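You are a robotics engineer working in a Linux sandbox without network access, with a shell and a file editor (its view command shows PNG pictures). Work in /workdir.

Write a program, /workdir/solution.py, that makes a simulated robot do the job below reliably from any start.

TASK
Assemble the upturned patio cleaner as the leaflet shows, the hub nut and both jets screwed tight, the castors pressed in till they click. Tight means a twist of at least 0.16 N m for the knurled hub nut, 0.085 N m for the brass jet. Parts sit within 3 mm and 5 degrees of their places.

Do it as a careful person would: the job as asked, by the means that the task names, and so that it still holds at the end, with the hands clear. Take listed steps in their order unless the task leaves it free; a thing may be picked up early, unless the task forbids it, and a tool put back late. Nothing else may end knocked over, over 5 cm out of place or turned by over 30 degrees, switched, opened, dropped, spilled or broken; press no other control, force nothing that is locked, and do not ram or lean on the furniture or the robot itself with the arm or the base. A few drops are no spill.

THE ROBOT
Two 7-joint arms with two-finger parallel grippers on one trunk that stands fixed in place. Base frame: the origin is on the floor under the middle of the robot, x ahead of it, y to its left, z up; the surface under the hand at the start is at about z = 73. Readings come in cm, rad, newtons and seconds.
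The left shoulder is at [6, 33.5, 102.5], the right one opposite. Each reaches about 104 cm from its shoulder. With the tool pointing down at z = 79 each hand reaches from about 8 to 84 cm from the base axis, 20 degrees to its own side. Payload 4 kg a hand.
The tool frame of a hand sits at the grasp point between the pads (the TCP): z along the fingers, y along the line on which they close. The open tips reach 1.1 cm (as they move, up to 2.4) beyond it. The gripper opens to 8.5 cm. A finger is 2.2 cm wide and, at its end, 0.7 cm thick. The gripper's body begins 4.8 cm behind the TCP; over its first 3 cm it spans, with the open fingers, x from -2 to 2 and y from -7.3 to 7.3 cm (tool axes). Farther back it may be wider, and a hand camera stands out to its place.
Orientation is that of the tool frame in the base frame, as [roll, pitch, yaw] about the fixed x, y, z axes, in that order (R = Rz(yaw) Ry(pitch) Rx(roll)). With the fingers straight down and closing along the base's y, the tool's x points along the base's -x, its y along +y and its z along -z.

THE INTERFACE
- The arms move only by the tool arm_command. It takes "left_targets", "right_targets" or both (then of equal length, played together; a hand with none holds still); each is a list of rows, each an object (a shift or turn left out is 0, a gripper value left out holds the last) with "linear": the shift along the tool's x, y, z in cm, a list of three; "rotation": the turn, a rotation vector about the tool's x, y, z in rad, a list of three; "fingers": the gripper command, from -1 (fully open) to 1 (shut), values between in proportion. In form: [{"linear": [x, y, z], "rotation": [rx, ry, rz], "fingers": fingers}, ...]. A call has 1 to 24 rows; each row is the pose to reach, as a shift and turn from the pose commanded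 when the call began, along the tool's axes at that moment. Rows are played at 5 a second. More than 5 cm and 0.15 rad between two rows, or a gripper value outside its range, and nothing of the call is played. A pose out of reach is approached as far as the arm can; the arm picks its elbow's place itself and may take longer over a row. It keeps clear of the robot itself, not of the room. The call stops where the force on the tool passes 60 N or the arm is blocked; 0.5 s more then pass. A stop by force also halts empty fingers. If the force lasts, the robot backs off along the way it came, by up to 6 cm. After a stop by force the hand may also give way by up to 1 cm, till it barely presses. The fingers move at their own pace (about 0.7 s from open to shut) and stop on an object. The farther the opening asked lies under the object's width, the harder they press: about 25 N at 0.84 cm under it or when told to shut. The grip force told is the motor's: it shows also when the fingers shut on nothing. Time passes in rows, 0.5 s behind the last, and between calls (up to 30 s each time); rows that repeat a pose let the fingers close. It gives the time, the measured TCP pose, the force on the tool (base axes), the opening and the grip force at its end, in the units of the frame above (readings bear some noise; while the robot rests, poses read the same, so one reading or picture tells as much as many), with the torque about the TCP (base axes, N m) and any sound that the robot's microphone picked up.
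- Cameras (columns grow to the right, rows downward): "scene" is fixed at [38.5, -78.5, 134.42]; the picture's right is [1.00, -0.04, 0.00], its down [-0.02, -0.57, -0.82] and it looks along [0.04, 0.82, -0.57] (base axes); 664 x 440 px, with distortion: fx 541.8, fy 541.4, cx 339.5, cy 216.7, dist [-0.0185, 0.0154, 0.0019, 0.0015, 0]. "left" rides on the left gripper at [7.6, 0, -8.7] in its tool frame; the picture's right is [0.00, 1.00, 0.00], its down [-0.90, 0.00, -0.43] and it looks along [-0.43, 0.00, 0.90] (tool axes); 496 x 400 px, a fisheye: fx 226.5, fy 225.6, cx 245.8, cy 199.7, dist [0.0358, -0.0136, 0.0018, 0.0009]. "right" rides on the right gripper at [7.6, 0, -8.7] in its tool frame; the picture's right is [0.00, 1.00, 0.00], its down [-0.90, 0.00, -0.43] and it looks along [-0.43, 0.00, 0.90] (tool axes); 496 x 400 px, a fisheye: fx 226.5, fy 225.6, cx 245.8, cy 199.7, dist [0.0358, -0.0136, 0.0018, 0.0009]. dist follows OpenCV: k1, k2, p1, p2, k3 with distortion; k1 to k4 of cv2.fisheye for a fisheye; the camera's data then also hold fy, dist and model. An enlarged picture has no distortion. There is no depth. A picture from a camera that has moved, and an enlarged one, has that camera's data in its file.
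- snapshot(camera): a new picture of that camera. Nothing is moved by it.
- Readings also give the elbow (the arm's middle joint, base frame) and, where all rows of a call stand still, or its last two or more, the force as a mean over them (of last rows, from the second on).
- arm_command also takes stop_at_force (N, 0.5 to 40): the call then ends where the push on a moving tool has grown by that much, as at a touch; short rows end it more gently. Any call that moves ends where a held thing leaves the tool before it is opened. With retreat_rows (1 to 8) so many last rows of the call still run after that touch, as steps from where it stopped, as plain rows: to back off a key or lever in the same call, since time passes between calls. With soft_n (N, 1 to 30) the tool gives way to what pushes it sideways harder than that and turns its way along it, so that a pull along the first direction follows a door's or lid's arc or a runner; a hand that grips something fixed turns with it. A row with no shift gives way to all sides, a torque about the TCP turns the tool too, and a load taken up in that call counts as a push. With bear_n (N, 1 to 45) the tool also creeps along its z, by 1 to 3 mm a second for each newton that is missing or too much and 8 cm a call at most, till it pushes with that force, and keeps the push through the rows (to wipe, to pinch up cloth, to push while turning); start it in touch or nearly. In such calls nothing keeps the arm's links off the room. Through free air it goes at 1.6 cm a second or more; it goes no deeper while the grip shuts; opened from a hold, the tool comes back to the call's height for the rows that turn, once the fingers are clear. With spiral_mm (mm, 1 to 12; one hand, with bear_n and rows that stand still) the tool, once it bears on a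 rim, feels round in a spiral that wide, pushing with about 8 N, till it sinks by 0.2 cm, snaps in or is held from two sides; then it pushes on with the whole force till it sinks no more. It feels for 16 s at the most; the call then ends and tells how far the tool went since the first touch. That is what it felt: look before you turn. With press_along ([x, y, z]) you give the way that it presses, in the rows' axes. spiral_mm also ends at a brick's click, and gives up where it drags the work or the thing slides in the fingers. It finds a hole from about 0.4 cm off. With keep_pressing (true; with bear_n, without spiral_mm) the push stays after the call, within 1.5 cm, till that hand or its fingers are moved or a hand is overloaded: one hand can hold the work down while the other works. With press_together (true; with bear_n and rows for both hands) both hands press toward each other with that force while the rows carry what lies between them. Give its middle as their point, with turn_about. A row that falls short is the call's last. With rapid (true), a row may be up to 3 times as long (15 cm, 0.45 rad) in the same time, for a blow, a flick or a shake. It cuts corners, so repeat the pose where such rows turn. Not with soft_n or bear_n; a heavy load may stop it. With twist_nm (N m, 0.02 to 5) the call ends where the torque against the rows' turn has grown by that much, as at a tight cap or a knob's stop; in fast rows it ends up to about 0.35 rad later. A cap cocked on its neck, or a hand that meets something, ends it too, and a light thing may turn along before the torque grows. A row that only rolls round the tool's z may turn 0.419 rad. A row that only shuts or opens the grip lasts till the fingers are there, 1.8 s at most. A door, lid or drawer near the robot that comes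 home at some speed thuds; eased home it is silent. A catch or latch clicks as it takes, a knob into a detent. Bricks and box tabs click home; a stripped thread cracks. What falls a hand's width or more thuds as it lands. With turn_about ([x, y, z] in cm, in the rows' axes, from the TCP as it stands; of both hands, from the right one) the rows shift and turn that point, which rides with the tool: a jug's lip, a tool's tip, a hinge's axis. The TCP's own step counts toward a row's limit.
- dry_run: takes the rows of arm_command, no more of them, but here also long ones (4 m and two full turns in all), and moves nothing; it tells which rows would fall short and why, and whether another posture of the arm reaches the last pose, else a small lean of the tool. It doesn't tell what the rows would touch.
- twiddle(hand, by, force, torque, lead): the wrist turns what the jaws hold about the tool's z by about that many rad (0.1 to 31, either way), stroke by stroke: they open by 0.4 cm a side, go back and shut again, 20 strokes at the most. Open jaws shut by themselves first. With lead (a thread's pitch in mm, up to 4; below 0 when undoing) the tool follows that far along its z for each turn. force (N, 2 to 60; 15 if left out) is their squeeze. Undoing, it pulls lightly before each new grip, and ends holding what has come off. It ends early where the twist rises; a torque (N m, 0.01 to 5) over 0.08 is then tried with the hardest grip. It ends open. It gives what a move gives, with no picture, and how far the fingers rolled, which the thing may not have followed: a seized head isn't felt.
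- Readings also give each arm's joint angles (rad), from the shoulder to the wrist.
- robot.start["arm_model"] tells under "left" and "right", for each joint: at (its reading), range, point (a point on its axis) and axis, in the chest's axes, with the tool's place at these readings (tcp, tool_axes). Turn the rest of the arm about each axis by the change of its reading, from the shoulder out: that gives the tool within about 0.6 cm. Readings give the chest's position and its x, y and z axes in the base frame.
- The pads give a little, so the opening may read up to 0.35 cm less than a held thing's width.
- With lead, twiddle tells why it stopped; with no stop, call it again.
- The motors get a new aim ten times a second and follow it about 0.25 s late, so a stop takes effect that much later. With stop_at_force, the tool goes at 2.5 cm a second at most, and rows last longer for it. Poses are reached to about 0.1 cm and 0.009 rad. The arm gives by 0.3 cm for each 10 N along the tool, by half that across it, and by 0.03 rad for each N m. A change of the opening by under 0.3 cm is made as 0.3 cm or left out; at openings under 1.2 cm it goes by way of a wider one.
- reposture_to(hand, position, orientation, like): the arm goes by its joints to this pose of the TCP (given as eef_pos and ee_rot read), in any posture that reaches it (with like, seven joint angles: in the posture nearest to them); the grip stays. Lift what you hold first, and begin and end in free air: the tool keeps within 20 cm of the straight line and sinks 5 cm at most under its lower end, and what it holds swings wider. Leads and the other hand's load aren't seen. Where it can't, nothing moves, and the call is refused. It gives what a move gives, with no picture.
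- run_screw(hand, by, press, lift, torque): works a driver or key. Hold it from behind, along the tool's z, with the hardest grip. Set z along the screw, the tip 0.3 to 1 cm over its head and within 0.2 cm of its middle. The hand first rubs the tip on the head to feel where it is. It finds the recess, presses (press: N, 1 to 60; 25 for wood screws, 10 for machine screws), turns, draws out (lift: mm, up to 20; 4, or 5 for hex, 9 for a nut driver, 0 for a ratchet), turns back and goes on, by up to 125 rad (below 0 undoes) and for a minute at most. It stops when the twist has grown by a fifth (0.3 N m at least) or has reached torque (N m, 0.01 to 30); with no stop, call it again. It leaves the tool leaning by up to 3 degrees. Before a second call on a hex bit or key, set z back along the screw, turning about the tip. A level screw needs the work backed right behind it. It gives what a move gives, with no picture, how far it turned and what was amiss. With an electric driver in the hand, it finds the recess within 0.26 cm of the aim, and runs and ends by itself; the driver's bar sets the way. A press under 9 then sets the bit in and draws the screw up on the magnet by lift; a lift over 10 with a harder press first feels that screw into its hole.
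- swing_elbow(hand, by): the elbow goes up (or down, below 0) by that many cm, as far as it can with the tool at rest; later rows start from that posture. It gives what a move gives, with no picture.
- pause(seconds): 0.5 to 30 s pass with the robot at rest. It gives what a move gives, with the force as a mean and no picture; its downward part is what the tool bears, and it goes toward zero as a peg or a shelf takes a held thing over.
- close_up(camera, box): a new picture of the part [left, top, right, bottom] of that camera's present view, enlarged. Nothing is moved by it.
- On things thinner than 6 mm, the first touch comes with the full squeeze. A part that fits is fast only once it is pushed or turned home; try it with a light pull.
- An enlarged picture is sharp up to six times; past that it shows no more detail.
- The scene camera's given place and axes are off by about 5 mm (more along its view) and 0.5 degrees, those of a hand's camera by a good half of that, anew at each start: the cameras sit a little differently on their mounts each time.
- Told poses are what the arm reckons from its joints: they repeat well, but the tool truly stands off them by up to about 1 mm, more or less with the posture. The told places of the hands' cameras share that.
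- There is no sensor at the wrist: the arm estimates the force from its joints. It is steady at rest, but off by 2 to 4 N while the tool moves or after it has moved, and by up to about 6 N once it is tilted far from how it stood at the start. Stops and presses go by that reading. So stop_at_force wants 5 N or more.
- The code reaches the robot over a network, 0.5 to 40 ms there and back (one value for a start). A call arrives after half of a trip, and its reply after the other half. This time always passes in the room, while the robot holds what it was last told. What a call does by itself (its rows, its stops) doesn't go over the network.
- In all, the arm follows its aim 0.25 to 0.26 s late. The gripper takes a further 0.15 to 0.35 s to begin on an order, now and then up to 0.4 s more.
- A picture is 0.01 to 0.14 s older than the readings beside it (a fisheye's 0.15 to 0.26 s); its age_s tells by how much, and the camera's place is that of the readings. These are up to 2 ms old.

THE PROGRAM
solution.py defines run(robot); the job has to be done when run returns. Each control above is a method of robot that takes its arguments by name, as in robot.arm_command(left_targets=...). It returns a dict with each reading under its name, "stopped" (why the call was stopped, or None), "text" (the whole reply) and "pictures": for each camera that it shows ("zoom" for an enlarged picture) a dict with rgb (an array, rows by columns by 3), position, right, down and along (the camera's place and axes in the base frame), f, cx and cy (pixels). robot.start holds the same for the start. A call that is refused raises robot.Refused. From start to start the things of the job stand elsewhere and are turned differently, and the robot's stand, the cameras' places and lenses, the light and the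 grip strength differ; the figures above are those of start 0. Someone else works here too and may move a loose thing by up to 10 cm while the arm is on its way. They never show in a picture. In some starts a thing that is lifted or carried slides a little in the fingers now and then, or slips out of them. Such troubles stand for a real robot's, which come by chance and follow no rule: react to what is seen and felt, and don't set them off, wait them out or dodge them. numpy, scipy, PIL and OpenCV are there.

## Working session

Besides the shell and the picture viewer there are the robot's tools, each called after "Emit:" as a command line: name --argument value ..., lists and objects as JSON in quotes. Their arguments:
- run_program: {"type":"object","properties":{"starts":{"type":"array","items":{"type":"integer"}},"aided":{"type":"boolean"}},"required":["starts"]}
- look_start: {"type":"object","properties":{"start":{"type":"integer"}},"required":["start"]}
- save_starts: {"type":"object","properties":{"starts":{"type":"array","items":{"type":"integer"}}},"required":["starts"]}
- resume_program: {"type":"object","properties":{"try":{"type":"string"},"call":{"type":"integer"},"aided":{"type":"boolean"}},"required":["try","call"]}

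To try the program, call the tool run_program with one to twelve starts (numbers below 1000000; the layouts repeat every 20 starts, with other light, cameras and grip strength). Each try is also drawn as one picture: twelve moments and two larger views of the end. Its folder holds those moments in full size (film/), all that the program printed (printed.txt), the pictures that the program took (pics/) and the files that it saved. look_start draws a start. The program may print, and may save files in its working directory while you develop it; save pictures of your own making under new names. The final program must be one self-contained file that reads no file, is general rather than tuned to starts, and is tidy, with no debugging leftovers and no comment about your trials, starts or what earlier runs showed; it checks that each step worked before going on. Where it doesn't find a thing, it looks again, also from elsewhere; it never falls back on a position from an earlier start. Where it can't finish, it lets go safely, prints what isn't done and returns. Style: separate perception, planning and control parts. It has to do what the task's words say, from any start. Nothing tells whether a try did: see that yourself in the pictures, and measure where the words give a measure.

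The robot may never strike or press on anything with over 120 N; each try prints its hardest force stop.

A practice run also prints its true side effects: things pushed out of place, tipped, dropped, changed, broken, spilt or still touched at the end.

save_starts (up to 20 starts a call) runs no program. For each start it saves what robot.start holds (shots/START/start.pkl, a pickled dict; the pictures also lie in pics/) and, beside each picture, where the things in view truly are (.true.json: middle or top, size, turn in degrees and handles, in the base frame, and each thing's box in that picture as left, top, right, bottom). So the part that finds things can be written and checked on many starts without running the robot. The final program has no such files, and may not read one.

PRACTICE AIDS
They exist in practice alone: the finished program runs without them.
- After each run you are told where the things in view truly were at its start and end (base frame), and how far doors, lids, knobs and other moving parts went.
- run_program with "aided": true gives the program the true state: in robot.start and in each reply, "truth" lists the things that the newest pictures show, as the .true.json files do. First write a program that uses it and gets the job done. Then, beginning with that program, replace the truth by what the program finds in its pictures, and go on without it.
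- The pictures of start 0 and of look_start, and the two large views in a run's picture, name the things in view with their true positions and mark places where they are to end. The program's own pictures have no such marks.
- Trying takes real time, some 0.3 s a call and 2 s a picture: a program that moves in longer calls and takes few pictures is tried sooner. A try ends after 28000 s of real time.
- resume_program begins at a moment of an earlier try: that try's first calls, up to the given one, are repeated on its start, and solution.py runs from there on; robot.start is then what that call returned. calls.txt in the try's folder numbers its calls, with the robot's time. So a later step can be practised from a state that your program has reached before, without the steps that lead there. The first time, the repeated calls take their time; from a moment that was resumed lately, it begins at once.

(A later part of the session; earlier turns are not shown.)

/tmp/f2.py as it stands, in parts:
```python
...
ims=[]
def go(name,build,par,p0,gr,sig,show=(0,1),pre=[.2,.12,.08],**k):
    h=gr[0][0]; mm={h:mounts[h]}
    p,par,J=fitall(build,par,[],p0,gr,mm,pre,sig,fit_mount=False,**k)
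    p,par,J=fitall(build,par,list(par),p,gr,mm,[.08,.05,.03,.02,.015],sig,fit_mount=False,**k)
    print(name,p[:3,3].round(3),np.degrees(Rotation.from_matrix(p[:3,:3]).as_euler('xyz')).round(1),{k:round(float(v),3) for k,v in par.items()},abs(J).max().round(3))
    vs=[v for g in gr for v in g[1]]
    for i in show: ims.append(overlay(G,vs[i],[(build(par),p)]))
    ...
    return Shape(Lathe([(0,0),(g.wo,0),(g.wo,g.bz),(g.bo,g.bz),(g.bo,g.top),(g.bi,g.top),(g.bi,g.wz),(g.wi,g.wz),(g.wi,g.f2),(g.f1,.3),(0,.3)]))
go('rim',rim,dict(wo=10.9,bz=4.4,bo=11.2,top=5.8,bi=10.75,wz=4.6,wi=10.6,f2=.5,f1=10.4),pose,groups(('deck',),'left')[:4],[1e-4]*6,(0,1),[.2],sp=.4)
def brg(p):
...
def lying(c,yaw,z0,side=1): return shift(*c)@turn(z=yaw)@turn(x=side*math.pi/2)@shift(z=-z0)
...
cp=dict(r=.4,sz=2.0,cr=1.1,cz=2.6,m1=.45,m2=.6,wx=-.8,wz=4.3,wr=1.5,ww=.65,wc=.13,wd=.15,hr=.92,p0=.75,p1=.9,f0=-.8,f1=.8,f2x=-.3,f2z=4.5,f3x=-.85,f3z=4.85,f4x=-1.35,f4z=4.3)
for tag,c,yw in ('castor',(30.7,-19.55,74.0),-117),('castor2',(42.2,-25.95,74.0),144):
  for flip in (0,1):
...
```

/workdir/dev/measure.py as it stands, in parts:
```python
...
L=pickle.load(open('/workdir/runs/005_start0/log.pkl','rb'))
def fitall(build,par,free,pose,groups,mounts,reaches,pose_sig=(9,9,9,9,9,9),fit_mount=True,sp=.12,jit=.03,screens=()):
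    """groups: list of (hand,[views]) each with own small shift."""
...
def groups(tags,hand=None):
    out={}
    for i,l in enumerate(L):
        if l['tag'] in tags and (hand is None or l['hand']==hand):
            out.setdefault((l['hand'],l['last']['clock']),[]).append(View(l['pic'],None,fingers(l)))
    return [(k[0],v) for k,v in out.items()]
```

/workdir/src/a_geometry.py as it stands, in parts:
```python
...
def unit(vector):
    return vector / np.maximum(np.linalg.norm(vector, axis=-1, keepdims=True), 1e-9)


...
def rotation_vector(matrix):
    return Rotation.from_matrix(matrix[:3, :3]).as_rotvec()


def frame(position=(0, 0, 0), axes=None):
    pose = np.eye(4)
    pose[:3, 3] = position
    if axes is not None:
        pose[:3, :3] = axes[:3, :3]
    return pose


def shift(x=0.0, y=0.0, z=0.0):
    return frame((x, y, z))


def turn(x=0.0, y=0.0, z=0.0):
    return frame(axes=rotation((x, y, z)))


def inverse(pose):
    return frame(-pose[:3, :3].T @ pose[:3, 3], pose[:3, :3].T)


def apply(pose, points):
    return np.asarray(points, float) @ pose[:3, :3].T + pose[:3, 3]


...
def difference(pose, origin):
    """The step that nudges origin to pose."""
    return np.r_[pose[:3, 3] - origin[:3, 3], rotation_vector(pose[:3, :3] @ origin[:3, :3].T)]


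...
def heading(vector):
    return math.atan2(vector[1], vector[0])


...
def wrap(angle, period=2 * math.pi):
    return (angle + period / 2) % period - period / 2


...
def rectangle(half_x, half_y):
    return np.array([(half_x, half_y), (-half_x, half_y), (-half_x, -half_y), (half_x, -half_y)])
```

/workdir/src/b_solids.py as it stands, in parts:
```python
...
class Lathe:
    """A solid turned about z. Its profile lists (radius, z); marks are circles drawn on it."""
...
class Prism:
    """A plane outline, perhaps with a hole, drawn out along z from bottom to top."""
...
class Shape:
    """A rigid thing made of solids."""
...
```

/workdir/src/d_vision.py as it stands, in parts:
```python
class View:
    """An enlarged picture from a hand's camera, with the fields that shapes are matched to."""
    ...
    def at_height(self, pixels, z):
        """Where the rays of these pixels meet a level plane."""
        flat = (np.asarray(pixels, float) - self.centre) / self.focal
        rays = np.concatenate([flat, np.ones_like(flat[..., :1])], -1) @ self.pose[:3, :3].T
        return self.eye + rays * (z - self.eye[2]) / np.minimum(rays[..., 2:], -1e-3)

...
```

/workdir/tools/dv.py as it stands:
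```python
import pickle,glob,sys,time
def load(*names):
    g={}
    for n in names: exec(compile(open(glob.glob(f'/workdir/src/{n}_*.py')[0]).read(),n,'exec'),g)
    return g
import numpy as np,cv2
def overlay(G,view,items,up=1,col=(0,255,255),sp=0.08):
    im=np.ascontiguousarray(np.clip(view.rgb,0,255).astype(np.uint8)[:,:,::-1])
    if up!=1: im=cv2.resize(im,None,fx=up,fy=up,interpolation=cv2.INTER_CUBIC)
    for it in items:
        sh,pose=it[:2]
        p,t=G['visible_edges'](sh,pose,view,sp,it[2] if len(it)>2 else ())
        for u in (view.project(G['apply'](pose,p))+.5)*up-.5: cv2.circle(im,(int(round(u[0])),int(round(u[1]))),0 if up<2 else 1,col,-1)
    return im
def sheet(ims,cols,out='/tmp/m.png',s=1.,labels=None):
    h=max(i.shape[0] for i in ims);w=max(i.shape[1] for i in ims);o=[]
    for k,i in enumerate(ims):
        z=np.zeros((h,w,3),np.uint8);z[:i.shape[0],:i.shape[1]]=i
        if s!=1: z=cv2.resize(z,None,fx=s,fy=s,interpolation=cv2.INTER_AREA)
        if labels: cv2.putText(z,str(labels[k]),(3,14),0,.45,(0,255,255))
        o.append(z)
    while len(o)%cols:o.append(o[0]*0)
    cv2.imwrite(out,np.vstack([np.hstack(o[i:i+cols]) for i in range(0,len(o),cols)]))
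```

View /tmp/m.png

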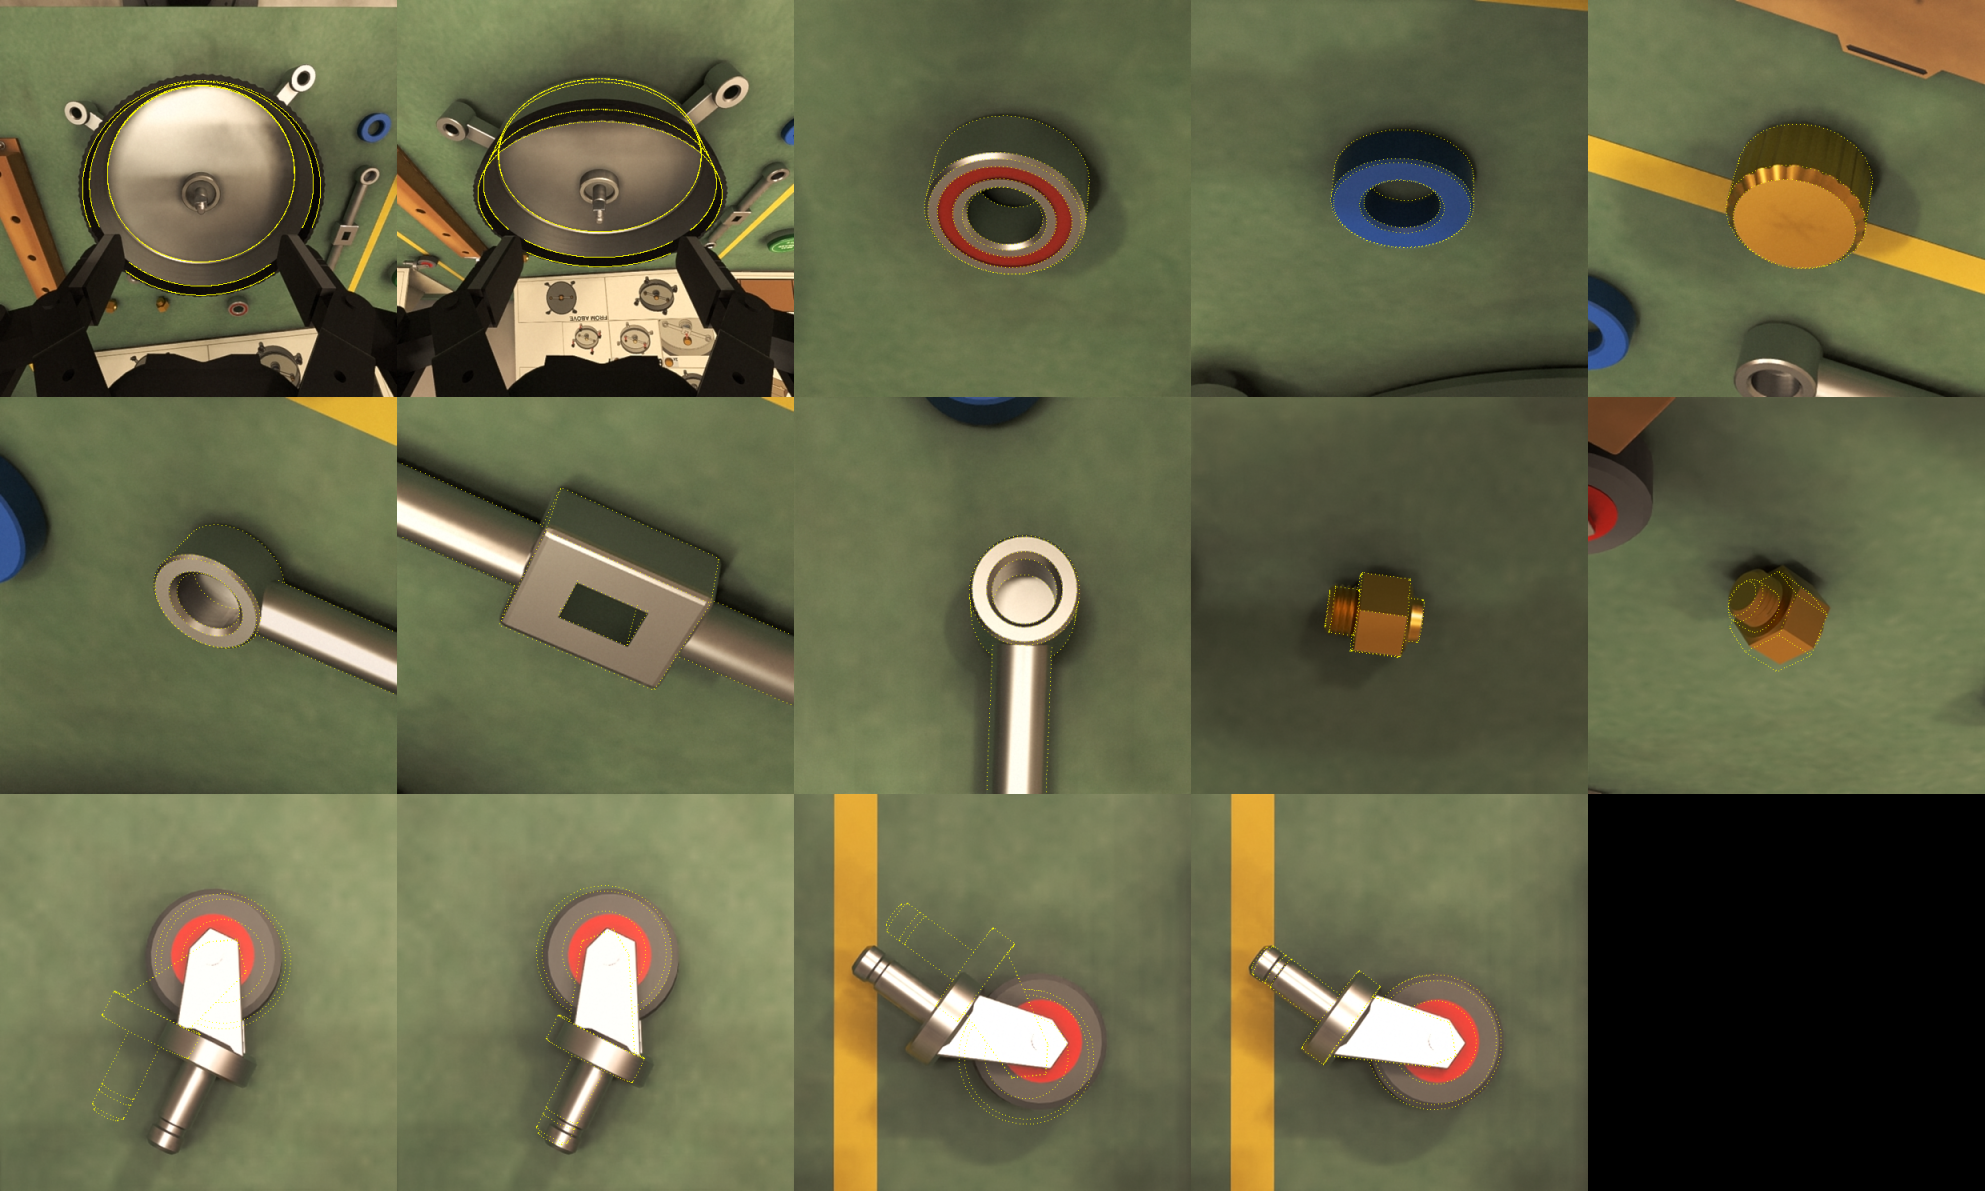

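```bash
cd /workdir; python3 - <<'E'
s=open('/tmp/f2.py').read()
a=s.index("dp={"); b=s.index("ims=[]")
s=s[:a]+'''dp={'cr': 2.2, 'fz': 0.4, 'ct': 1.8, 'ci': 1.62, 'cc': 0.1, 'cf': 1.2, 'sr': 0.733, 'sz': 3.3, 'kx': 0.585, 'ky': 0.38, 'kz': 4.44, 'tr': 0.385, 'tz': 5.6, 'R': 14.0, 'lr': 1.0, 'lb': 0.62, 'lt': 3.0, 'lh': 0.425, 'lc': 0.12, 'aw': 0.68, 'at': 2.38}
RIM=Shape(Lathe([(10.8,0),(10.8,4.5),(11.2,4.5),(11.2,5.8),(10.6,5.8),(10.6,0)]))
pose,mounts=pickle.load(open('/tmp/cal2.pkl','rb'))
gr=groups(('hub','lug'))
pose,dp,J=fitall(deckb,dp,[],pose,gr,mounts,[.1,.06,.04],(1,1,.2,1e-4,1e-4,.1),screens=[(RIM,pose)])
pose,dp,J=fitall(deckb,dp,['fz','ct','cf','sz','kz','tz','lb','at','cr','lr','kx','ky','tr','sr'],pose,gr,mounts,[.03,.02,.015],(1,1,.2,1e-4,1e-4,.1),screens=[(RIM,pose)])
print(pose[:3,3],{k:round(float(v),3) for k,v in dp.items()},J.round(3),[difference(m,np.eye(4)).round(4) for m in mounts.values()]); pickle.dump((pose,mounts),open('/tmp/cal3.pkl','wb'))
'''+s[b:]
s=s.replace("go('rim',rim,dict(wo=10.9,bz=4.4,bo=11.2,top=5.8,bi=10.75,wz=4.6,wi=10.6,f2=.5,f1=10.4),pose,groups(('deck',),'left')[:4],[1e-4]*6,(0,1),[.2],sp=.4)","")
a=s.index("for tag,c,yw in")
s=s[:a]+'''cp.update(wx=-.8,f0=-.9,f1=.7,f2x=-.25,f2z=4.55,f3x=-.85,f3z=4.85,f4x=-1.35,f4z=4.3)
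for tag,c,yw in ('castor2',(42.2,-25.95,74.0),144),('castor',(30.7,-19.55,74.0),-117):
    go(tag,castor,cp,lying(c,math.radians(yw),2.9)@turn(z=math.pi)@shift(.6),groups((tag,)),(1,1,.1,.05,.05,.2),(0,1,2,3),[.3,.2,.15,.1,.08])
sheet(ims[3:],5,s=.8)
'''
open('/tmp/f3.py','w').write(s)
E
python3 /tmp/f3.py
```

```text
[41.22368415  3.20026173 72.87703275] {'cr': 2.198, 'fz': 0.374, 'ct': 1.77, 'ci': 1.62, 'cc': 0.1, 'cf': 1.183, 'sr': 0.732, 'sz': 3.283, 'kx': 0.583, 'ky': 0.379, 'kz': 4.408, 'tr': 0.387, 'tz': 5.586, 'R': 14.0, 'lr': 0.998, 'lb': 0.638, 'lt': 3.0, 'lh': 0.425, 'lc': 0.12, 'aw': 0.68, 'at': 2.364} [[ 0.009 -0.01  -0.025]
 [-0.044 -0.024 -0.069]
 [ 0.005 -0.021 -0.053]
 [ 0.036 -0.026  0.086]
 [ 0.027  0.028  0.019]
 [ 0.012  0.034 -0.008]
 [-0.029 -0.012 -0.001]
 [-0.023 -0.041 -0.01 ]
 [-0.014  0.01   0.051]
 [-0.018 -0.007  0.009]
 [ 0.037  0.069  0.001]] [array([-0.0893,  0.035 ,  0.437 ,  0.    , -0.0026, -0.0042]), array([ 0.2939, -0.3724, -0.6217,  0.0009,  0.0039,  0.0027])]
bearing [60.405  9.12  72.978] [ 0.  0. -0.] {'ri': 0.749, 'ro': 1.593, 'h': 1.217, 'c': 0.083, 'c2': 0.083, 'a': 1.024, 'b': 1.323} 0.023
collar [34.237 20.878 72.997] [ 0. -0. -0.] {'ri': 0.749, 'ro': 1.393, 'h': 0.78, 'c': 0.056, 'c2': 0.078} 0.014
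nut [38.126 27.342 72.987] [0. 0. 0.] {'ro': 1.385, 'h': 1.439, 'c': 0.208, 'rt': 1.207} 0.038
bar [46.961 21.399 72.974] [ 0.   0.  -1.9] {'bx': 1.427, 'by': 1.133, 'h': 1.169, 'kx': 0.63, 'ky': 0.429, 'r': 0.99, 'h2': 1.163, 'hr': 0.584, 'c': 0.097, 'hb': 0.368, 'L': 7.778, 'tr': 0.528, 'tz': 0.521} 0.024
jet [ 60.216 -11.538  73.79 ] [ 9.04e+01 -1.00e-01  1.71e+02] {'r': 0.519, 'a': 0.608, 'R': 0.923, 'b': 1.594, 'n': 0.449, 't': 1.952} 0.05
castor2 [ 40.968 -28.731  74.014] [-92.5  -5.6 -35.4] {'r': 0.413, 'sz': 2.006, 'cr': 1.073, 'cz': 2.648, 'm1': 0.42, 'm2': 0.623, 'wx': -0.751, 'wz': 4.257, 'wr': 1.494, 'ww': 0.56, 'wc': 0.007, 'wd': 0.105, 'hr': 0.923, 'p0': 0.891, 'p1': 0.897, 'f0': -0.793, 'f1': 0.769, 'f2x': -0.338, 'f2z': 4.684, 'f3x': -0.901, 'f3z': 4.865, 'f4x': -1.305, 'f4z': 4.305} 0.087
castor [ 33.658 -20.422  74.069] [-91.5  -5.5  63. ] {'r': 0.343, 'sz': 1.969, 'cr': 1.084, 'cz': 2.681, 'm1': 0.523, 'm2': 0.542, 'wx': -0.694, 'wz': 4.244, 'wr': 1.482, 'ww': 0.618, 'wc': -0.001, 'wd': 0.023, 'hr': 0.939, 'p0': 0.794, 'p1': 0.976, 'f0': -0.825, 'f1': 0.689, 'f2x': -0.314, 'f2z': 4.576, 'f3x': -0.832, 'f3z': 4.88, 'f4x': -1.38, 'f4z': 4.295} 0.065
```

View /tmp/m.png

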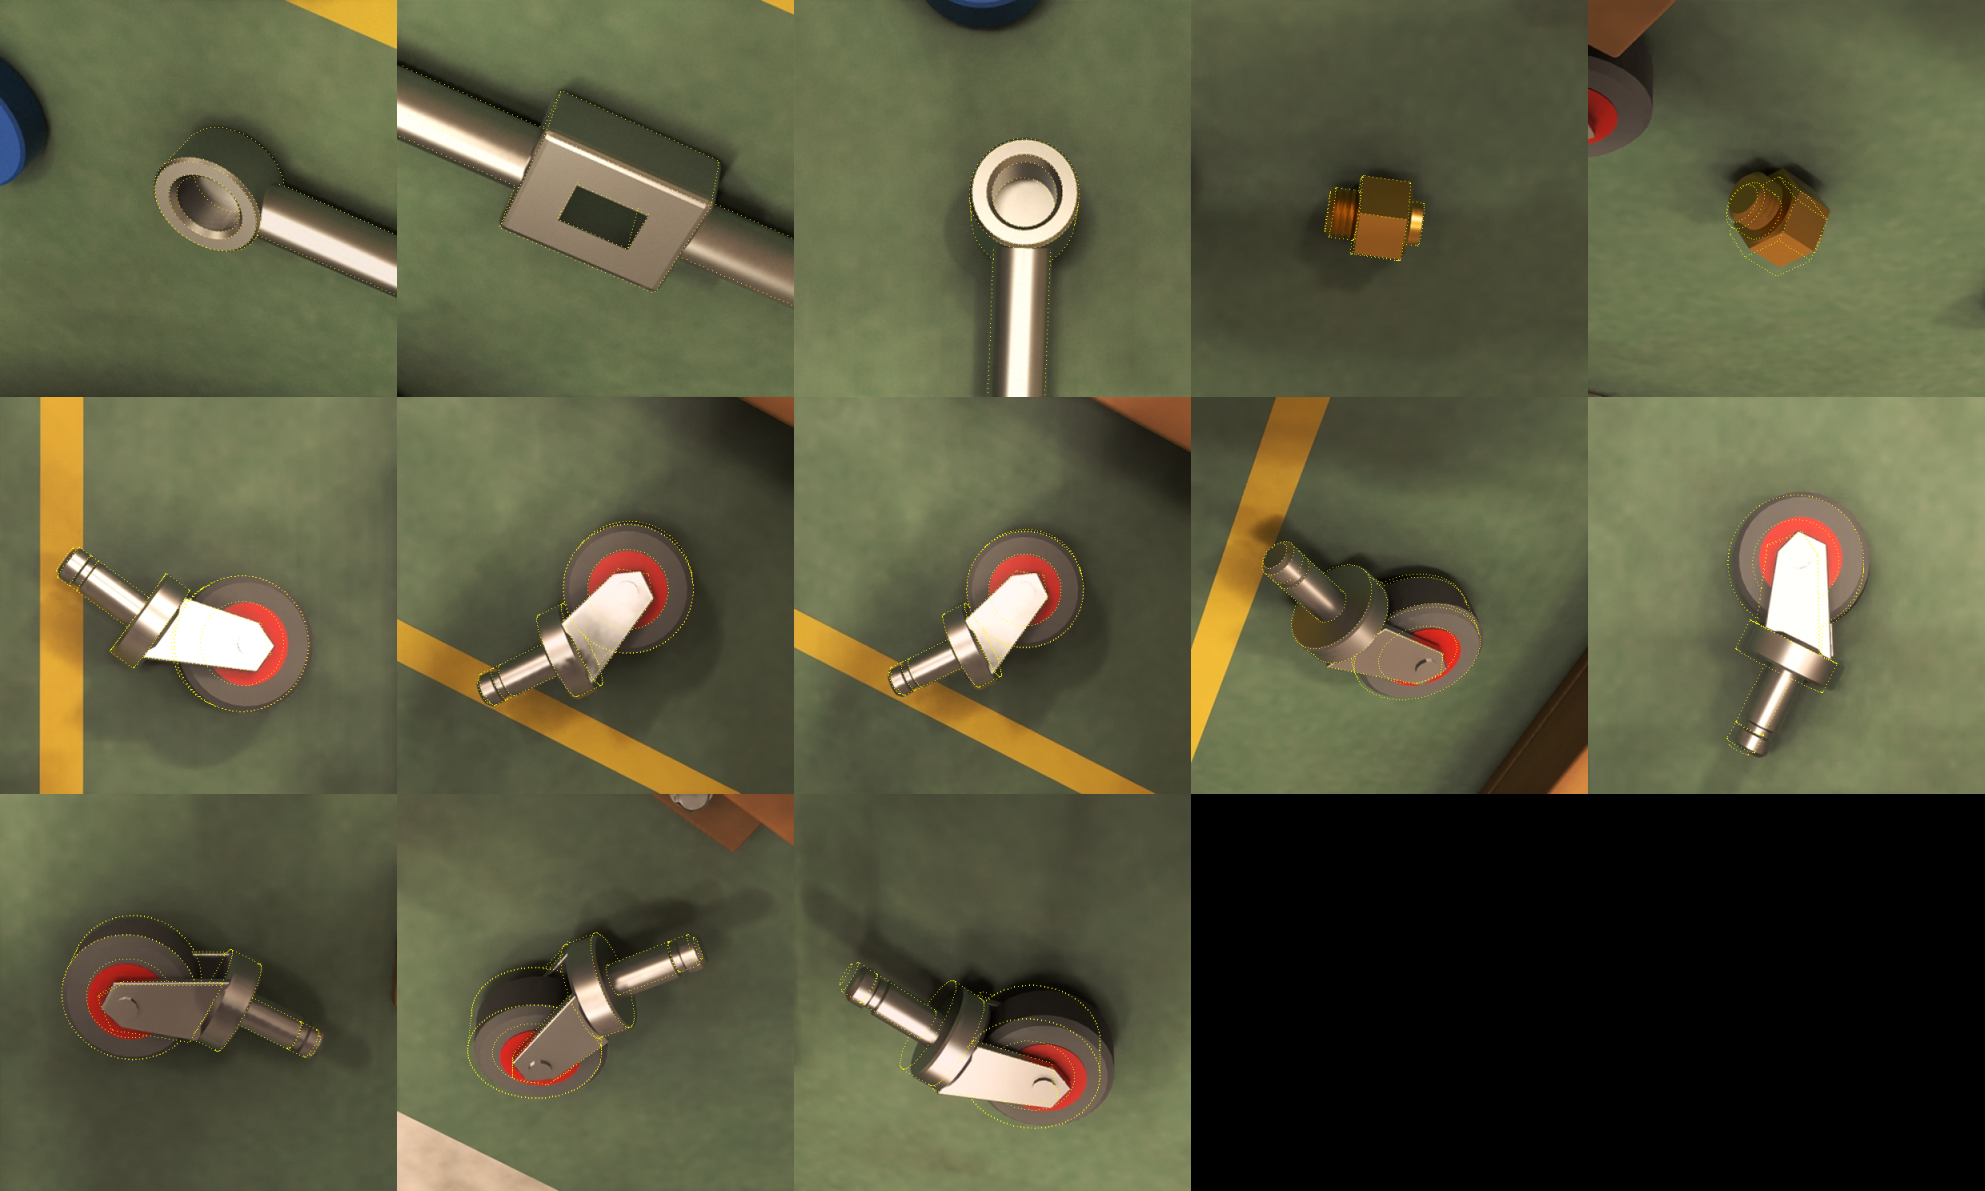

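```bash
cd /workdir; cat > /tmp/g.py <<'E'
exec(open('/workdir/dev/measure.py').read())
l=L[69]; p=l['pic']; v=View(p)
def onplane(u,w,y):
    d=v.pose[:3,:3]@[(u-p['cx'])/p['f'],(w-p['cy'])/p['f'],1]; X=v.eye+d*(y-v.eye[1])/d[1]; return (np.array([40-X[0],105-X[2]])).round(1)
for n,(u,w),y in [('cube l',(54,744-446),-46.4),('cube bottom',(84,783-446),-46.4),('cube r',(133,757-446),-46.4),('cube top',(90,703-446),-43.6),('bump tip',(87,690-446),-47),('bump tip top',(115,572-446),-43),('bump bot',(190,670-446),-48),('box br',(406,779-446),-46.5),('box tr',(411,708-446),-46.5),('body l',(195,730-446),-45),('body r',(372,700-446),-45),('wrist l',(187,560-446),-45),('wrist r',(377,560-446),-45)]:
    print(n,onplane(u/.9,w/.9,y))
# rack
_,mounts=pickle.load(open('/tmp/cal3.pkl','rb'))
vs=[View(L[i]['pic'],mounts['right']) for i in (89,90,92)]
RACK=Shape(Prism(rectangle(9.6,1.5),0,2.4),Prism(rectangle(10.9,1.5),0,.2))
def rk(p):
    g=type('g',(),p); return Shape(Prism(rectangle(g.l,g.w),g.t,g.h),Prism(rectangle(g.L,g.w),0,g.t),*[Lathe([(g.r,g.h-.01),(g.r,g.h)],shift(k*g.s)) for k in (-1.5,-.5,.5,1.5)])
par=dict(l=9.4,w=1.5,h=2.4,L=10.8,t=.2,r=.48,s=5.2)
a,b=vs[0].at_height([[172/.75,116/.75],[172/.75,284/.75]],75.4); print(a,b)
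po=shift(*((a+b)/2)[:2],73)@turn(z=heading(b-a))
gr=[('right',[x]) for x in vs]
po,par,J=fitall(rk,par,list(par),po,gr,{'right':mounts['right']},[.3,.2,.15,.1,.06,.04],(1,1,.01,1e-4,1e-4,.1),fit_mount=False,sp=.2)
print(po[:3,3],par)
sheet([overlay(G,x,[(rk(par),po)]) for x in vs]+[L[i]['pic']['rgb'][:,:,::-1] for i in (64,66,68)],3)
E
python3 /tmp/g.py
```

```text
cube l [  9.9 -10.7]
cube bottom [ 9.  -8.7]
cube r [ 6.8 -9.9]
cube top [  8.8 -11.1]
bump tip [  8.1 -13.4]
bump tip top [  7.2 -16.7]
bump bot [  4.  -14.7]
box br [-4.8 -8.6]
box tr [ -4.8 -12. ]
body l [  4.2 -10.4]
body r [ -3.4 -11.7]
wrist l [  4.1 -17.8]
wrist r [ -3.3 -17.7]
[ 38.64017511 -18.07104169  75.4       ] [ 55.25491884 -18.08695784  75.4       ]
[ 47.17940072 -18.10679266  72.99716507] {'l': np.float64(9.61723971241323), 'w': np.float64(1.6792973501628463), 'h': np.float64(2.2211187922168247), 'L': np.float64(11.034252469425377), 't': np.float64(-0.01932118186902949), 'r': np.float64(0.41830862219307163), 's': np.float64(5.388165987695585)}
```

View /tmp/m.png

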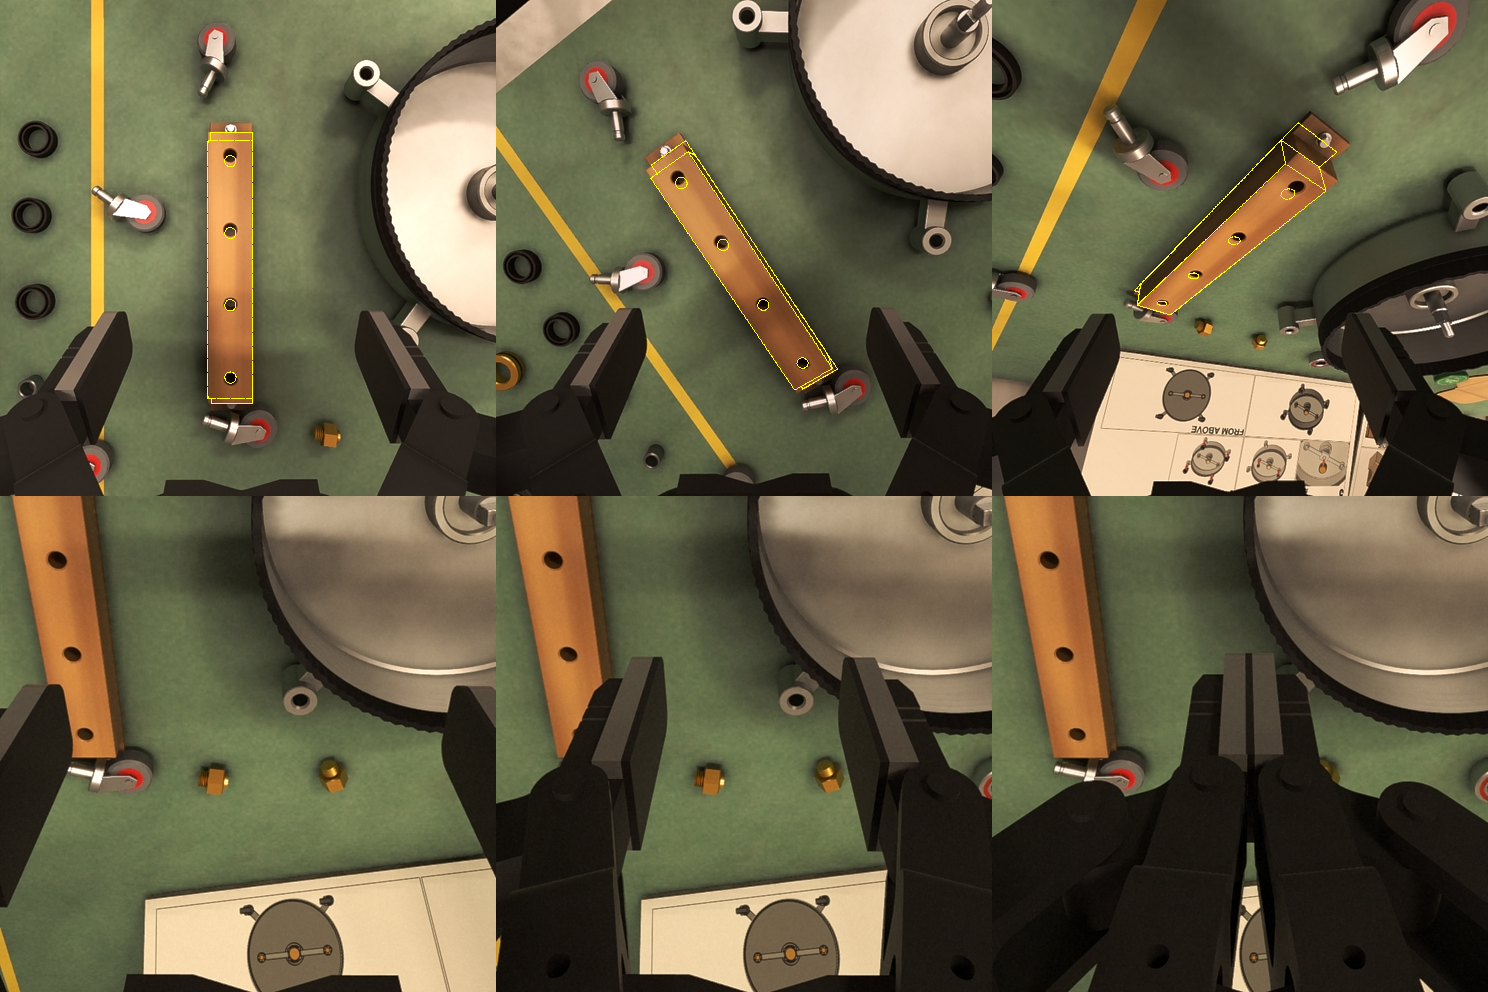

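```bash
cd /workdir; cat > src/f_kinematics.py <<'E'
class Kinematics:
    """One arm's joints. All methods work on many postures at once."""

    def __init__(self, model, chest, side):
        self.at = np.array(model["at"])
        self.limits = np.array(model["range"])
        self.points = apply(chest, model["point"])
        self.axes = unit(np.array(model["axis"])) @ chest[:3, :3].T
        self.tool = chest @ frame(model["tcp"], Rotation.from_matrix(np.transpose(model["tool_axes"])).as_matrix())
        self.easy = np.array([0.0, 0.6, -0.45, 1.6, 0.3, 1.1, 0.0])

    def forward(self, joints):
        """The tool's poses, and a point on each joint's axis with that axis."""
        count = len(joints)
        axes, origin = np.tile(np.eye(3), (count, 1, 1)), np.zeros((count, 3))
        points, directions = np.empty((count, 7, 3)), np.empty((count, 7, 3))
        for joint, (point, axis) in enumerate(zip(self.points, self.axes)):
            points[:, joint], directions[:, joint] = axes @ point + origin, axes @ axis
            angle = (joints[:, joint] - self.at[joint])[:, None, None]
            cross = np.cross(np.eye(3), axis)
            axes = axes @ (np.eye(3) + np.sin(angle) * cross + (1 - np.cos(angle)) * (cross @ cross))
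            origin = points[:, joint] - axes @ point
        poses = np.tile(np.eye(4), (count, 1, 1))
        poses[:, :3, :3], poses[:, :3, 3] = axes @ self.tool[:3, :3], axes @ self.tool[:3, 3] + origin
        return poses, points, directions

    def margin(self, joints):
        """How far the joint nearest its end is from it."""
        return np.minimum(joints - self.limits[:, 0], self.limits[:, 1] - joints).min(-1)

    def solve(self, targets, start=None):
        """Postures for these poses, and the joints' margins (below 0 where out of reach).

        With a start they are the postures nearest to it, else easy ones with the elbow up.
        """
        targets = np.asarray(targets)
        joints = np.tile(self.easy, (len(targets), 1)) if start is None else start + np.zeros((len(targets), 1))
        rounds = 36 if start is None else 10
        for remaining in range(rounds, 0, -1):
            poses, points, axes = self.forward(joints)
            error = np.c_[(targets[:, :3, 3] - poses[:, :3, 3]) / 30,
                          Rotation.from_matrix(targets[:, :3, :3] @ poses[:, :3, :3].transpose(0, 2, 1)).as_rotvec()]
            slopes = np.concatenate([np.cross(axes, poses[:, None, :3, 3] - points) / 30, axes], 2)
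            drift = np.zeros_like(joints)
            if start is None:
                drift[:, 6] = (error[:, 3:] * axes[:, 6]).sum(1)
                if remaining > 4:
                    squeeze = (np.maximum(self.limits[:, 0] + 0.5 - joints, 0)
                               - np.maximum(joints - self.limits[:, 1] + 0.5, 0))
                    drift += 0.9 * squeeze + (self.easy - joints) * (0, 0.1, 0.2, 0, 0.05, 0, 0)
            remainder = error - np.einsum("nj,njk->nk", drift, slopes)
            gram = slopes.transpose(0, 2, 1) @ slopes + 1e-3 * np.eye(6)
            step = drift + (slopes @ np.linalg.solve(gram, remainder[..., None]))[..., 0]
            joints[:, :6] += step[:, :6] / np.maximum(1, abs(step[:, :6]).max(1, keepdims=True) / 0.35)
            joints[:, 6] += step[:, 6]
            if start is None:
                joints[:, 6] = wrap(joints[:, 6])
        return joints, np.where(np.linalg.norm(error, axis=1) < 0.01, self.margin(joints), -1.0)


E
cat > dev/x.py <<'E'
import time,pickle
def tool(position,yaw=0.,tilt=0.): return shift(*position)@turn(z=yaw)@frame(axes=np.diag([-1.,1,-1]))@turn(y=tilt)
def tipz(gap): return np.interp(gap,[0,1.05,2.1,3.25,4.25,5.9,8.5],[2.38,2.41,2.4,2.3,2.2,1.88,1.1])
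class X:
    def __init__(s,robot,model):
        s.r=robot; s.last=robot.start; s.truth=robot.start.get('truth',[]); s.log=[]
        s.k={h:Kinematics(model[h],shift(0,0,102.48),1) for h in ('left','right')}
    def pose(s,h): return frame(s.last[h+'_eef_pos'],Rotation.from_euler('xyz',s.last[h+'_ee_rot']).as_matrix())
    def call(s,name,**k):
        t=time.time(); r=getattr(s.r,name)(**k); s.dt=time.time()-t
        if 'left_eef_pos' in r: s.last=r
        s.truth=r.get('truth',s.truth)
        return r
    def go(s,h,T):
        q,m=s.k[h].solve([T]); q0=np.array(s.last[h+'_joint angles'])
        n=math.ceil(abs(q[0]-q0)[:6].max()/.7+1e-6)
        for i in range(1,n+1):
            qi=q0+(q[0]-q0)*i/n; Ti=T if i==n else s.k[h].forward(qi[None])[0][0]
            r=s.call('reposture_to',hand=h,position=Ti[:3,3].tolist(),orientation=Rotation.from_matrix(Ti[:3,:3]).as_euler('xyz').tolist(),like=qi.tolist())
        print('go',h,'margin',m.round(2),'err',difference(s.pose(h),T).round(3),'dq',(np.array(r[h+'_joint angles'])-q[0]).round(2),r['clock'],round(s.dt,2),r['stopped'])
    def line(s,h,T,step=3.,rstep=.12,hold=0,f=None,**k):
        while True:
            D=inverse(s.pose(h))@T; d=D[:3,3]; w=rotation_vector(D)
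            n=max(1,math.ceil(max(np.linalg.norm(d)/step,np.linalg.norm(w)/rstep))); m=min(n,24-hold)
            rows=[dict(linear=(d*i/n).tolist(),rotation=(w*i/n).tolist()) for i in range(1,m+1)]
            rows+=[dict(rows[-1]) for _ in range(hold)]
            if f is not None:
                for x in rows: x['fingers']=f
            r=s.call('arm_command',**{h+'_targets':rows},**k)
            if m==n or r['stopped']: return r
    def up(s,h,dz,**k): return s.line(h,shift(z=dz)@s.pose(h),**k)
    def fine(s,h,T):
        for i in range(3):
            s.line(h,T,hold=1); e=difference(s.pose(h),T)
            if abs(e[:3]).max()<.025 and abs(e[3:]).max()<.003: break
        print(' fine',i,e.round(3))
    def grip(s,h,gap,n=1):
        return s.call('arm_command',**{h+'_targets':[dict(fingers=float(np.clip(1-gap/4.25,-1,1)))]*n})
    def zoom(s,cam,pt,half,tag=''):
        T=s.pose(cam); pos=apply(T,[7.64,0,-8.66]); ax=np.array([[0,1,0],[-.9027,0,-.4303],[-.4303,0,.9027]])@T[:3,:3].T
        q=ax@(np.array(pt)-pos); rr=np.hypot(*q[:2]); th=math.atan2(rr,q[2]); u=226*th*(1+.0358*th**2-.0136*th**4)*q[:2]/max(rr,1e-9)+[245.8,199.7]
        r=s.call('close_up',camera=cam,box=[max(0,int(u[0]-half)),max(0,int(u[1]-half)),min(496,int(u[0]+half)),min(400,int(u[1]+half))]); z=r['pictures']['zoom']
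        s.log.append(dict(tag=tag,hand=cam,pic=z,truth=s.truth,last={k:v for k,v in s.last.items() if k not in('pictures','truth')})); pickle.dump(s.log,open('log.pkl','wb'))
        return z
    def inhand(s,h,tag='',half=70): s.zoom(h,apply(s.pose(h),[0,0,2.5]),half,tag)
    def show(s,h,tag='',name=None):
        r=s.last; extra=[l for l in r['text'].split('\n') if not l.startswith(('left_','right_','clock','chest')) and 'joints allow' not in l]
        print(tag,r['clock'],r[h+'_eef_pos'],r[h+'_ee_rot'],'F',r[h+'_wrist_force'],'T',r[h+'_torque'],'gap',r[h+'_finger_gap'],r[h+'_gripper_force'],extra,round(s.dt,2))
        if name: print('    ',[(t['centre'],t['yaw'],t['tilt']) for t in s.truth if name in t['name']])
E
python3 - <<'E'
import pickle
open('/workdir/dev/model0.py','w').write('MODEL0='+repr(pickle.load(open('/workdir/shots/0/start.pkl','rb'))['arm_model'])+'\n')
E
cat > /tmp/e.py <<'E'
def run(robot):
    x=X(robot,MODEL0); h='left'; D=np.array([41.22,3.2,73])
    x.go('right',tool([35,-42,100],-.8))
    for name,P,w,tz,seat in ('bearing',[60.4,9.12],3.2,.68,1.1),('collar',[34.24,20.88],2.8,.15,2.4):
        x.go(h,tool([*P,86],0)); x.grip(h,w+1.6)
        x.fine(h,tool([*P,73+tz+tipz(w)],0)); x.show(h,'at',name)
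        x.grip(h,0); x.show(h,'shut',name); x.up(h,10); x.inhand(h,name); x.show(h,'lifted',name)
        x.go(h,tool([*D[:2],84],0)); x.fine(h,tool([*D[:2],73+5.8+tz+tipz(w)],0)); x.inhand(h,name); x.show(h,'over',name)
        x.line(h,tool([*D[:2],73+seat+tz+tipz(w)-.3],0),step=.25,stop_at_force=6); x.inhand(h,name); x.show(h,'down',name)
        print('expected',73+seat+tz+tipz(w))
        for F in (10,20,30):
            x.call('arm_command',**{h+'_targets':[{}]*8},bear_n=F); x.inhand(h,name); x.show(h,'bear%d'%F,name)
        x.grip(h,w+1); x.up(h,8); x.zoom(h,D+[0,0,3],45,name); x.show(h,'left',name)
    name='bar'; P=[46.96,21.4]; w=2.3; tz=.25; y0=math.radians(-1.9); y1=math.radians(98.1)
    x.go(h,tool([*P,86],y0)); x.grip(h,w+1.6); x.fine(h,tool([*P,73+tz+tipz(w)],y0)); x.grip(h,0); x.show(h,'shut',name); x.up(h,10); x.inhand(h,name)
    x.go(h,tool([*D[:2],85],y1)); x.fine(h,tool([*D[:2],73+6+tz+tipz(w)],y1)); x.inhand(h,name); x.show(h,'over',name)
    x.line(h,tool([*D[:2],73+3.2+tz+tipz(w)-.3],y1),step=.2,stop_at_force=6); x.inhand(h,name); x.show(h,'down',name); print('expected',73+3.2+tz+tipz(w))
    for F in (10,20):
        x.call('arm_command',**{h+'_targets':[{}]*8},bear_n=F); x.inhand(h,name); x.show(h,'bear%d'%F,name)
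    x.grip(h,w+1); x.up(h,8); x.zoom(h,D+[0,0,3],45,name); x.show(h,'left',name)
    name='nut'; P=[38.13,27.34]; w=2.8; tz=.3; y0=2.2
    x.go(h,tool([*P,86],y0)); x.grip(h,w+1.6); x.fine(h,tool([*P,73+tz+tipz(w)],y0)); x.grip(h,0); x.show(h,'shut',name); x.up(h,10); x.inhand(h,name)
    x.go(h,tool([*D[:2],85],y0)); x.fine(h,tool([*D[:2],73+6+tz+tipz(w)],y0)); x.inhand(h,name); x.show(h,'over',name)
    x.line(h,tool([*D[:2],73+4.4+tz+tipz(w)-.3],y0),step=.1,stop_at_force=5); x.inhand(h,name); x.show(h,'down',name); print('expected when home',73+4.4+tz+tipz(w))
    for i in range(3):
        x.call('twiddle',hand=h,by=12.,lead=1.25,torque=.22); x.inhand(h,name); x.show(h,'twiddle',name)
E
cat src/a_*.py src/f_*.py dev/x.py dev/model0.py /tmp/e.py > solution.py
cat > tools/sheet.py <<'E'
import sys; sys.path.insert(0,'/workdir/tools')
from dv import *
L=pickle.load(open(sorted(glob.glob('/workdir/runs/*/log.pkl'))[-1] if len(sys.argv)<5 else sys.argv[4],'rb'))
idx=list(range(len(L))); idx=eval('idx['+sys.argv[3]+']') if len(sys.argv)>3 else idx
sheet([L[i]['pic']['rgb'][:,:,::-1] for i in idx],int(sys.argv[1]),s=float(sys.argv[2]),labels=[f"{i} {L[i]['tag']}" for i in idx])
E
```

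```text
(no output)
```

Emit:
run_program --starts '[0]' --aided true

```text
start 0: the program ran to its end; ended at 270 s after 92 calls; force stops 0; side effects: none; picture: runs/006_start0/film.png
truly, at the start (base frame, cm): patio cleaner deck middle [41.2, 3.1, 75.9], turned 98.0 degrees; ball bearing middle [60.4, 9.0, 73.6], turned 40.0 degrees; seal collar middle [34.2, 20.8, 73.4], turned 63.0 degrees; spray bar middle [47.0, 21.3, 73.6], turned -2.0 degrees; knurled hub nut middle [38.1, 27.3, 73.7], turned -142.0 degrees; castor middle [30.7, -19.6, 74.0], turned -117.0 degrees; castor middle [62.2, -30.5, 74.0], turned 167.0 degrees; castor middle [59.3, -17.4, 74.1], turned 159.0 degrees; castor middle [42.2, -26.0, 74.0], turned 144.0 degrees; brass jet middle [60.4, -10.6, 73.8], turned 171.0 degrees; brass jet middle [60.0, -2.6, 73.8], turned 112.0 degrees; grease tin middle [53.5, 32.3, 73.8], turned -75.0 degrees; cup seal middle [49.8, -33.8, 73.4], turned -90.0 degrees; hollow dowel middle [56.5, -34.0, 73.6], turned -90.0 degrees; cup seal middle [42.9, -34.1, 73.4], turned -90.0 degrees; brown mailer right inner wall middle [38.7, 33.7, 73.1], turned to -0.0 degrees (shut 90.0, open 0.0)
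truly, at the end (base frame, cm): patio cleaner deck middle [41.2, 3.1, 75.9], turned 98.0 degrees; ball bearing middle [41.3, 3.1, 74.8], turned 40.0 degrees; seal collar middle [41.3, 3.2, 75.9], turned 63.0 degrees; spray bar middle [41.3, 3.2, 76.9], turned 98.0 degrees; knurled hub nut middle [41.2, 3.1, 78.3], turned -39.0 degrees; castor middle [30.7, -19.6, 74.0], turned -117.0 degrees; castor middle [62.2, -30.5, 74.0], turned 167.0 degrees; castor middle [59.3, -17.4, 74.1], turned 159.0 degrees; castor middle [42.2, -26.0, 74.0], turned 144.0 degrees; brass jet middle [60.4, -10.6, 73.8], turned 171.0 degrees; brass jet middle [60.0, -2.6, 73.8], turned 112.0 degrees; seal retainer middle [36.5, -40.2, 73.5], turned -90.0 degrees; seal retainer middle [43.1, -40.7, 73.5], turned -90.0 degrees; cup seal middle [36.8, -33.6, 73.4], turned -90.0 degrees; alloy pump head middle [36.0, -57.0, 75.5], turned -90.0 degrees; cup seal middle [42.9, -34.1, 73.4], turned -90.0 degrees
truly, parts that move: brown mailer right inner wall turns from 90 (shut) to 0 (open) degrees: -0 at the start, -0 to -0 on the way, -0 at the end; brown mailer right wall top turns from 90 (shut) to 0 (open) degrees: -0 at the start, -0 to -0 on the way, -0 at the end; brown mailer right outer wall turns from 90 (shut) to 0 (open) degrees: -0 at the start, -0 to -0 on the way, -0 at the end; brown mailer right front ear turns from 90 (shut) to 0 (open) degrees: -0 at the start, -0 to -0 on the way, -0 at the end; brown mailer right back ear turns from 90 (shut) to 0 (open) degrees: 0 at the start, 0 to 0 on the way, 0 at the end
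11, -0.11, 0.03] gap 2.39 24.7 [] 0.47
     [([41.1, 3.3, 79.6], 98.0, 0)]
down 78.9 [41.29, 3.16, 78.94] [-3.142, 0.003, -1.43] F [-1.8, -0.9, 0.5] T [-0.03, -0.27, 0.01] gap 2.39 24.8 ["stopped in row 16 (left hand): the force on the tool changed by as much as was asked; the commanded pose now lies on the row's line, as far along as the tool got"] 0.63
     [([41.3, 3.2, 76.9], 98.0, 0)]
expected 78.83260869565218
bear10 81.1 [41.29, 3.15, 78.94] [-3.142, 0.003, -1.43] F [-3.5, 1.0, 8.6] T [0.06, -0.21, 0.01] gap 2.39 24.3 [] 0.48
     [([41.3, 3.2, 76.9], 98.0, 0)]
bear20 83.3 [41.29, 3.14, 78.93] [-3.142, 0.003, -1.43] F [-5.6, 3.1, 18.7] T [0.07, -0.14, 0.01] gap 2.39 25.0 [] 0.48
     [([41.3, 3.2, 76.9], 98.0, 0)]
left 86.0 [41.19, 3.18, 86.07] [-3.138, 0.0, -1.429] F [-0.4, -2.0, 0.0] T [0.17, 0.01, 0.11] gap 3.35 0.1 [] 0.4
     [([41.2, 3.2, 76.9], 98.0, 0)]
go left margin [0.38] err [-0.03   0.01  -0.05  -0.004 -0.002  0.001] dq [ 0.01 -0.    0.02  0.01 -0.01 -0.01  0.02] 88.4 0.44 None
 fine 2 [ 0.03  -0.02   0.081 -0.     0.     0.005]
shut 94.1 [38.15, 27.33, 75.71] [-3.142, 0.0, -0.937] F [0.2, 0.2, -1.1] T [0.04, -0.07, -0.01] gap 2.79 25.1 [] 0.27
     [([38.2, 27.3, 73.8], -142.0, 0)]
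go left margin [0.8] err [ 0.03  -0.01  -0.05  -0.    -0.001 -0.004] dq [ 0.    0.    0.    0.   -0.   -0.    0.01] 97.8 0.76 None
 fine 2 [ 0.02   0.01  -0.029  0.008 -0.001 -0.004]
over 100.8 [41.24, 3.21, 81.61] [-3.136, 0.006, -0.946] F [-0.9, 0.4, -0.4] T [-0.22, 0.05, 0.15] gap 2.79 25.0 [] 0.43
     [([41.3, 3.2, 79.7], -142.0, 0)]
down 103.0 [41.22, 3.19, 81.0] [-3.136, 0.006, -0.946] F [-0.7, 1.2, 2.0] T [-0.16, 0.09, 0.08] gap 2.79 25.0 ["stopped in row 8 (left hand): the force on the tool changed by as much as was asked; the commanded pose now lies on the row's line, as far along as the tool got"] 0.57
     [([41.2, 3.1, 79.0], -142.0, 0)]
expected when home 80.0391304347826
twiddle 151.9 [41.28, 3.18, 80.77] [3.133, 0.0, 2.77] F [-2.8, 0.4, -0.6] T [-0.16, -0.4, 0.19] gap 4.25 0.0 ['fingers rolled: 12.008', 'strokes: 5'] 0.59
     [([41.3, 3.1, 78.8], -109.0, 0)]
twiddle 210.8 [41.3, 3.17, 80.53] [3.133, 0.008, -2.955] F [-1.7, -0.1, -0.8] T [0.07, -0.2, 0.12] gap 4.25 0.0 ['fingers rolled: 12.008', 'strokes: 5'] 0.64
     [([41.3, 3.1, 78.6], -75.0, 0)]
twiddle 269.9 [41.26, 3.17, 80.33] [-3.14, 0.019, -2.389] F [-1.3, 0.5, 1.1] T [-0.08, -0.27, 0.1] gap 4.19 0.0 ['fingers rolled: 12.008', 'strokes: 5'] 0.66
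     [([41.2, 3.1, 78.3], -39.0, 0)]
```

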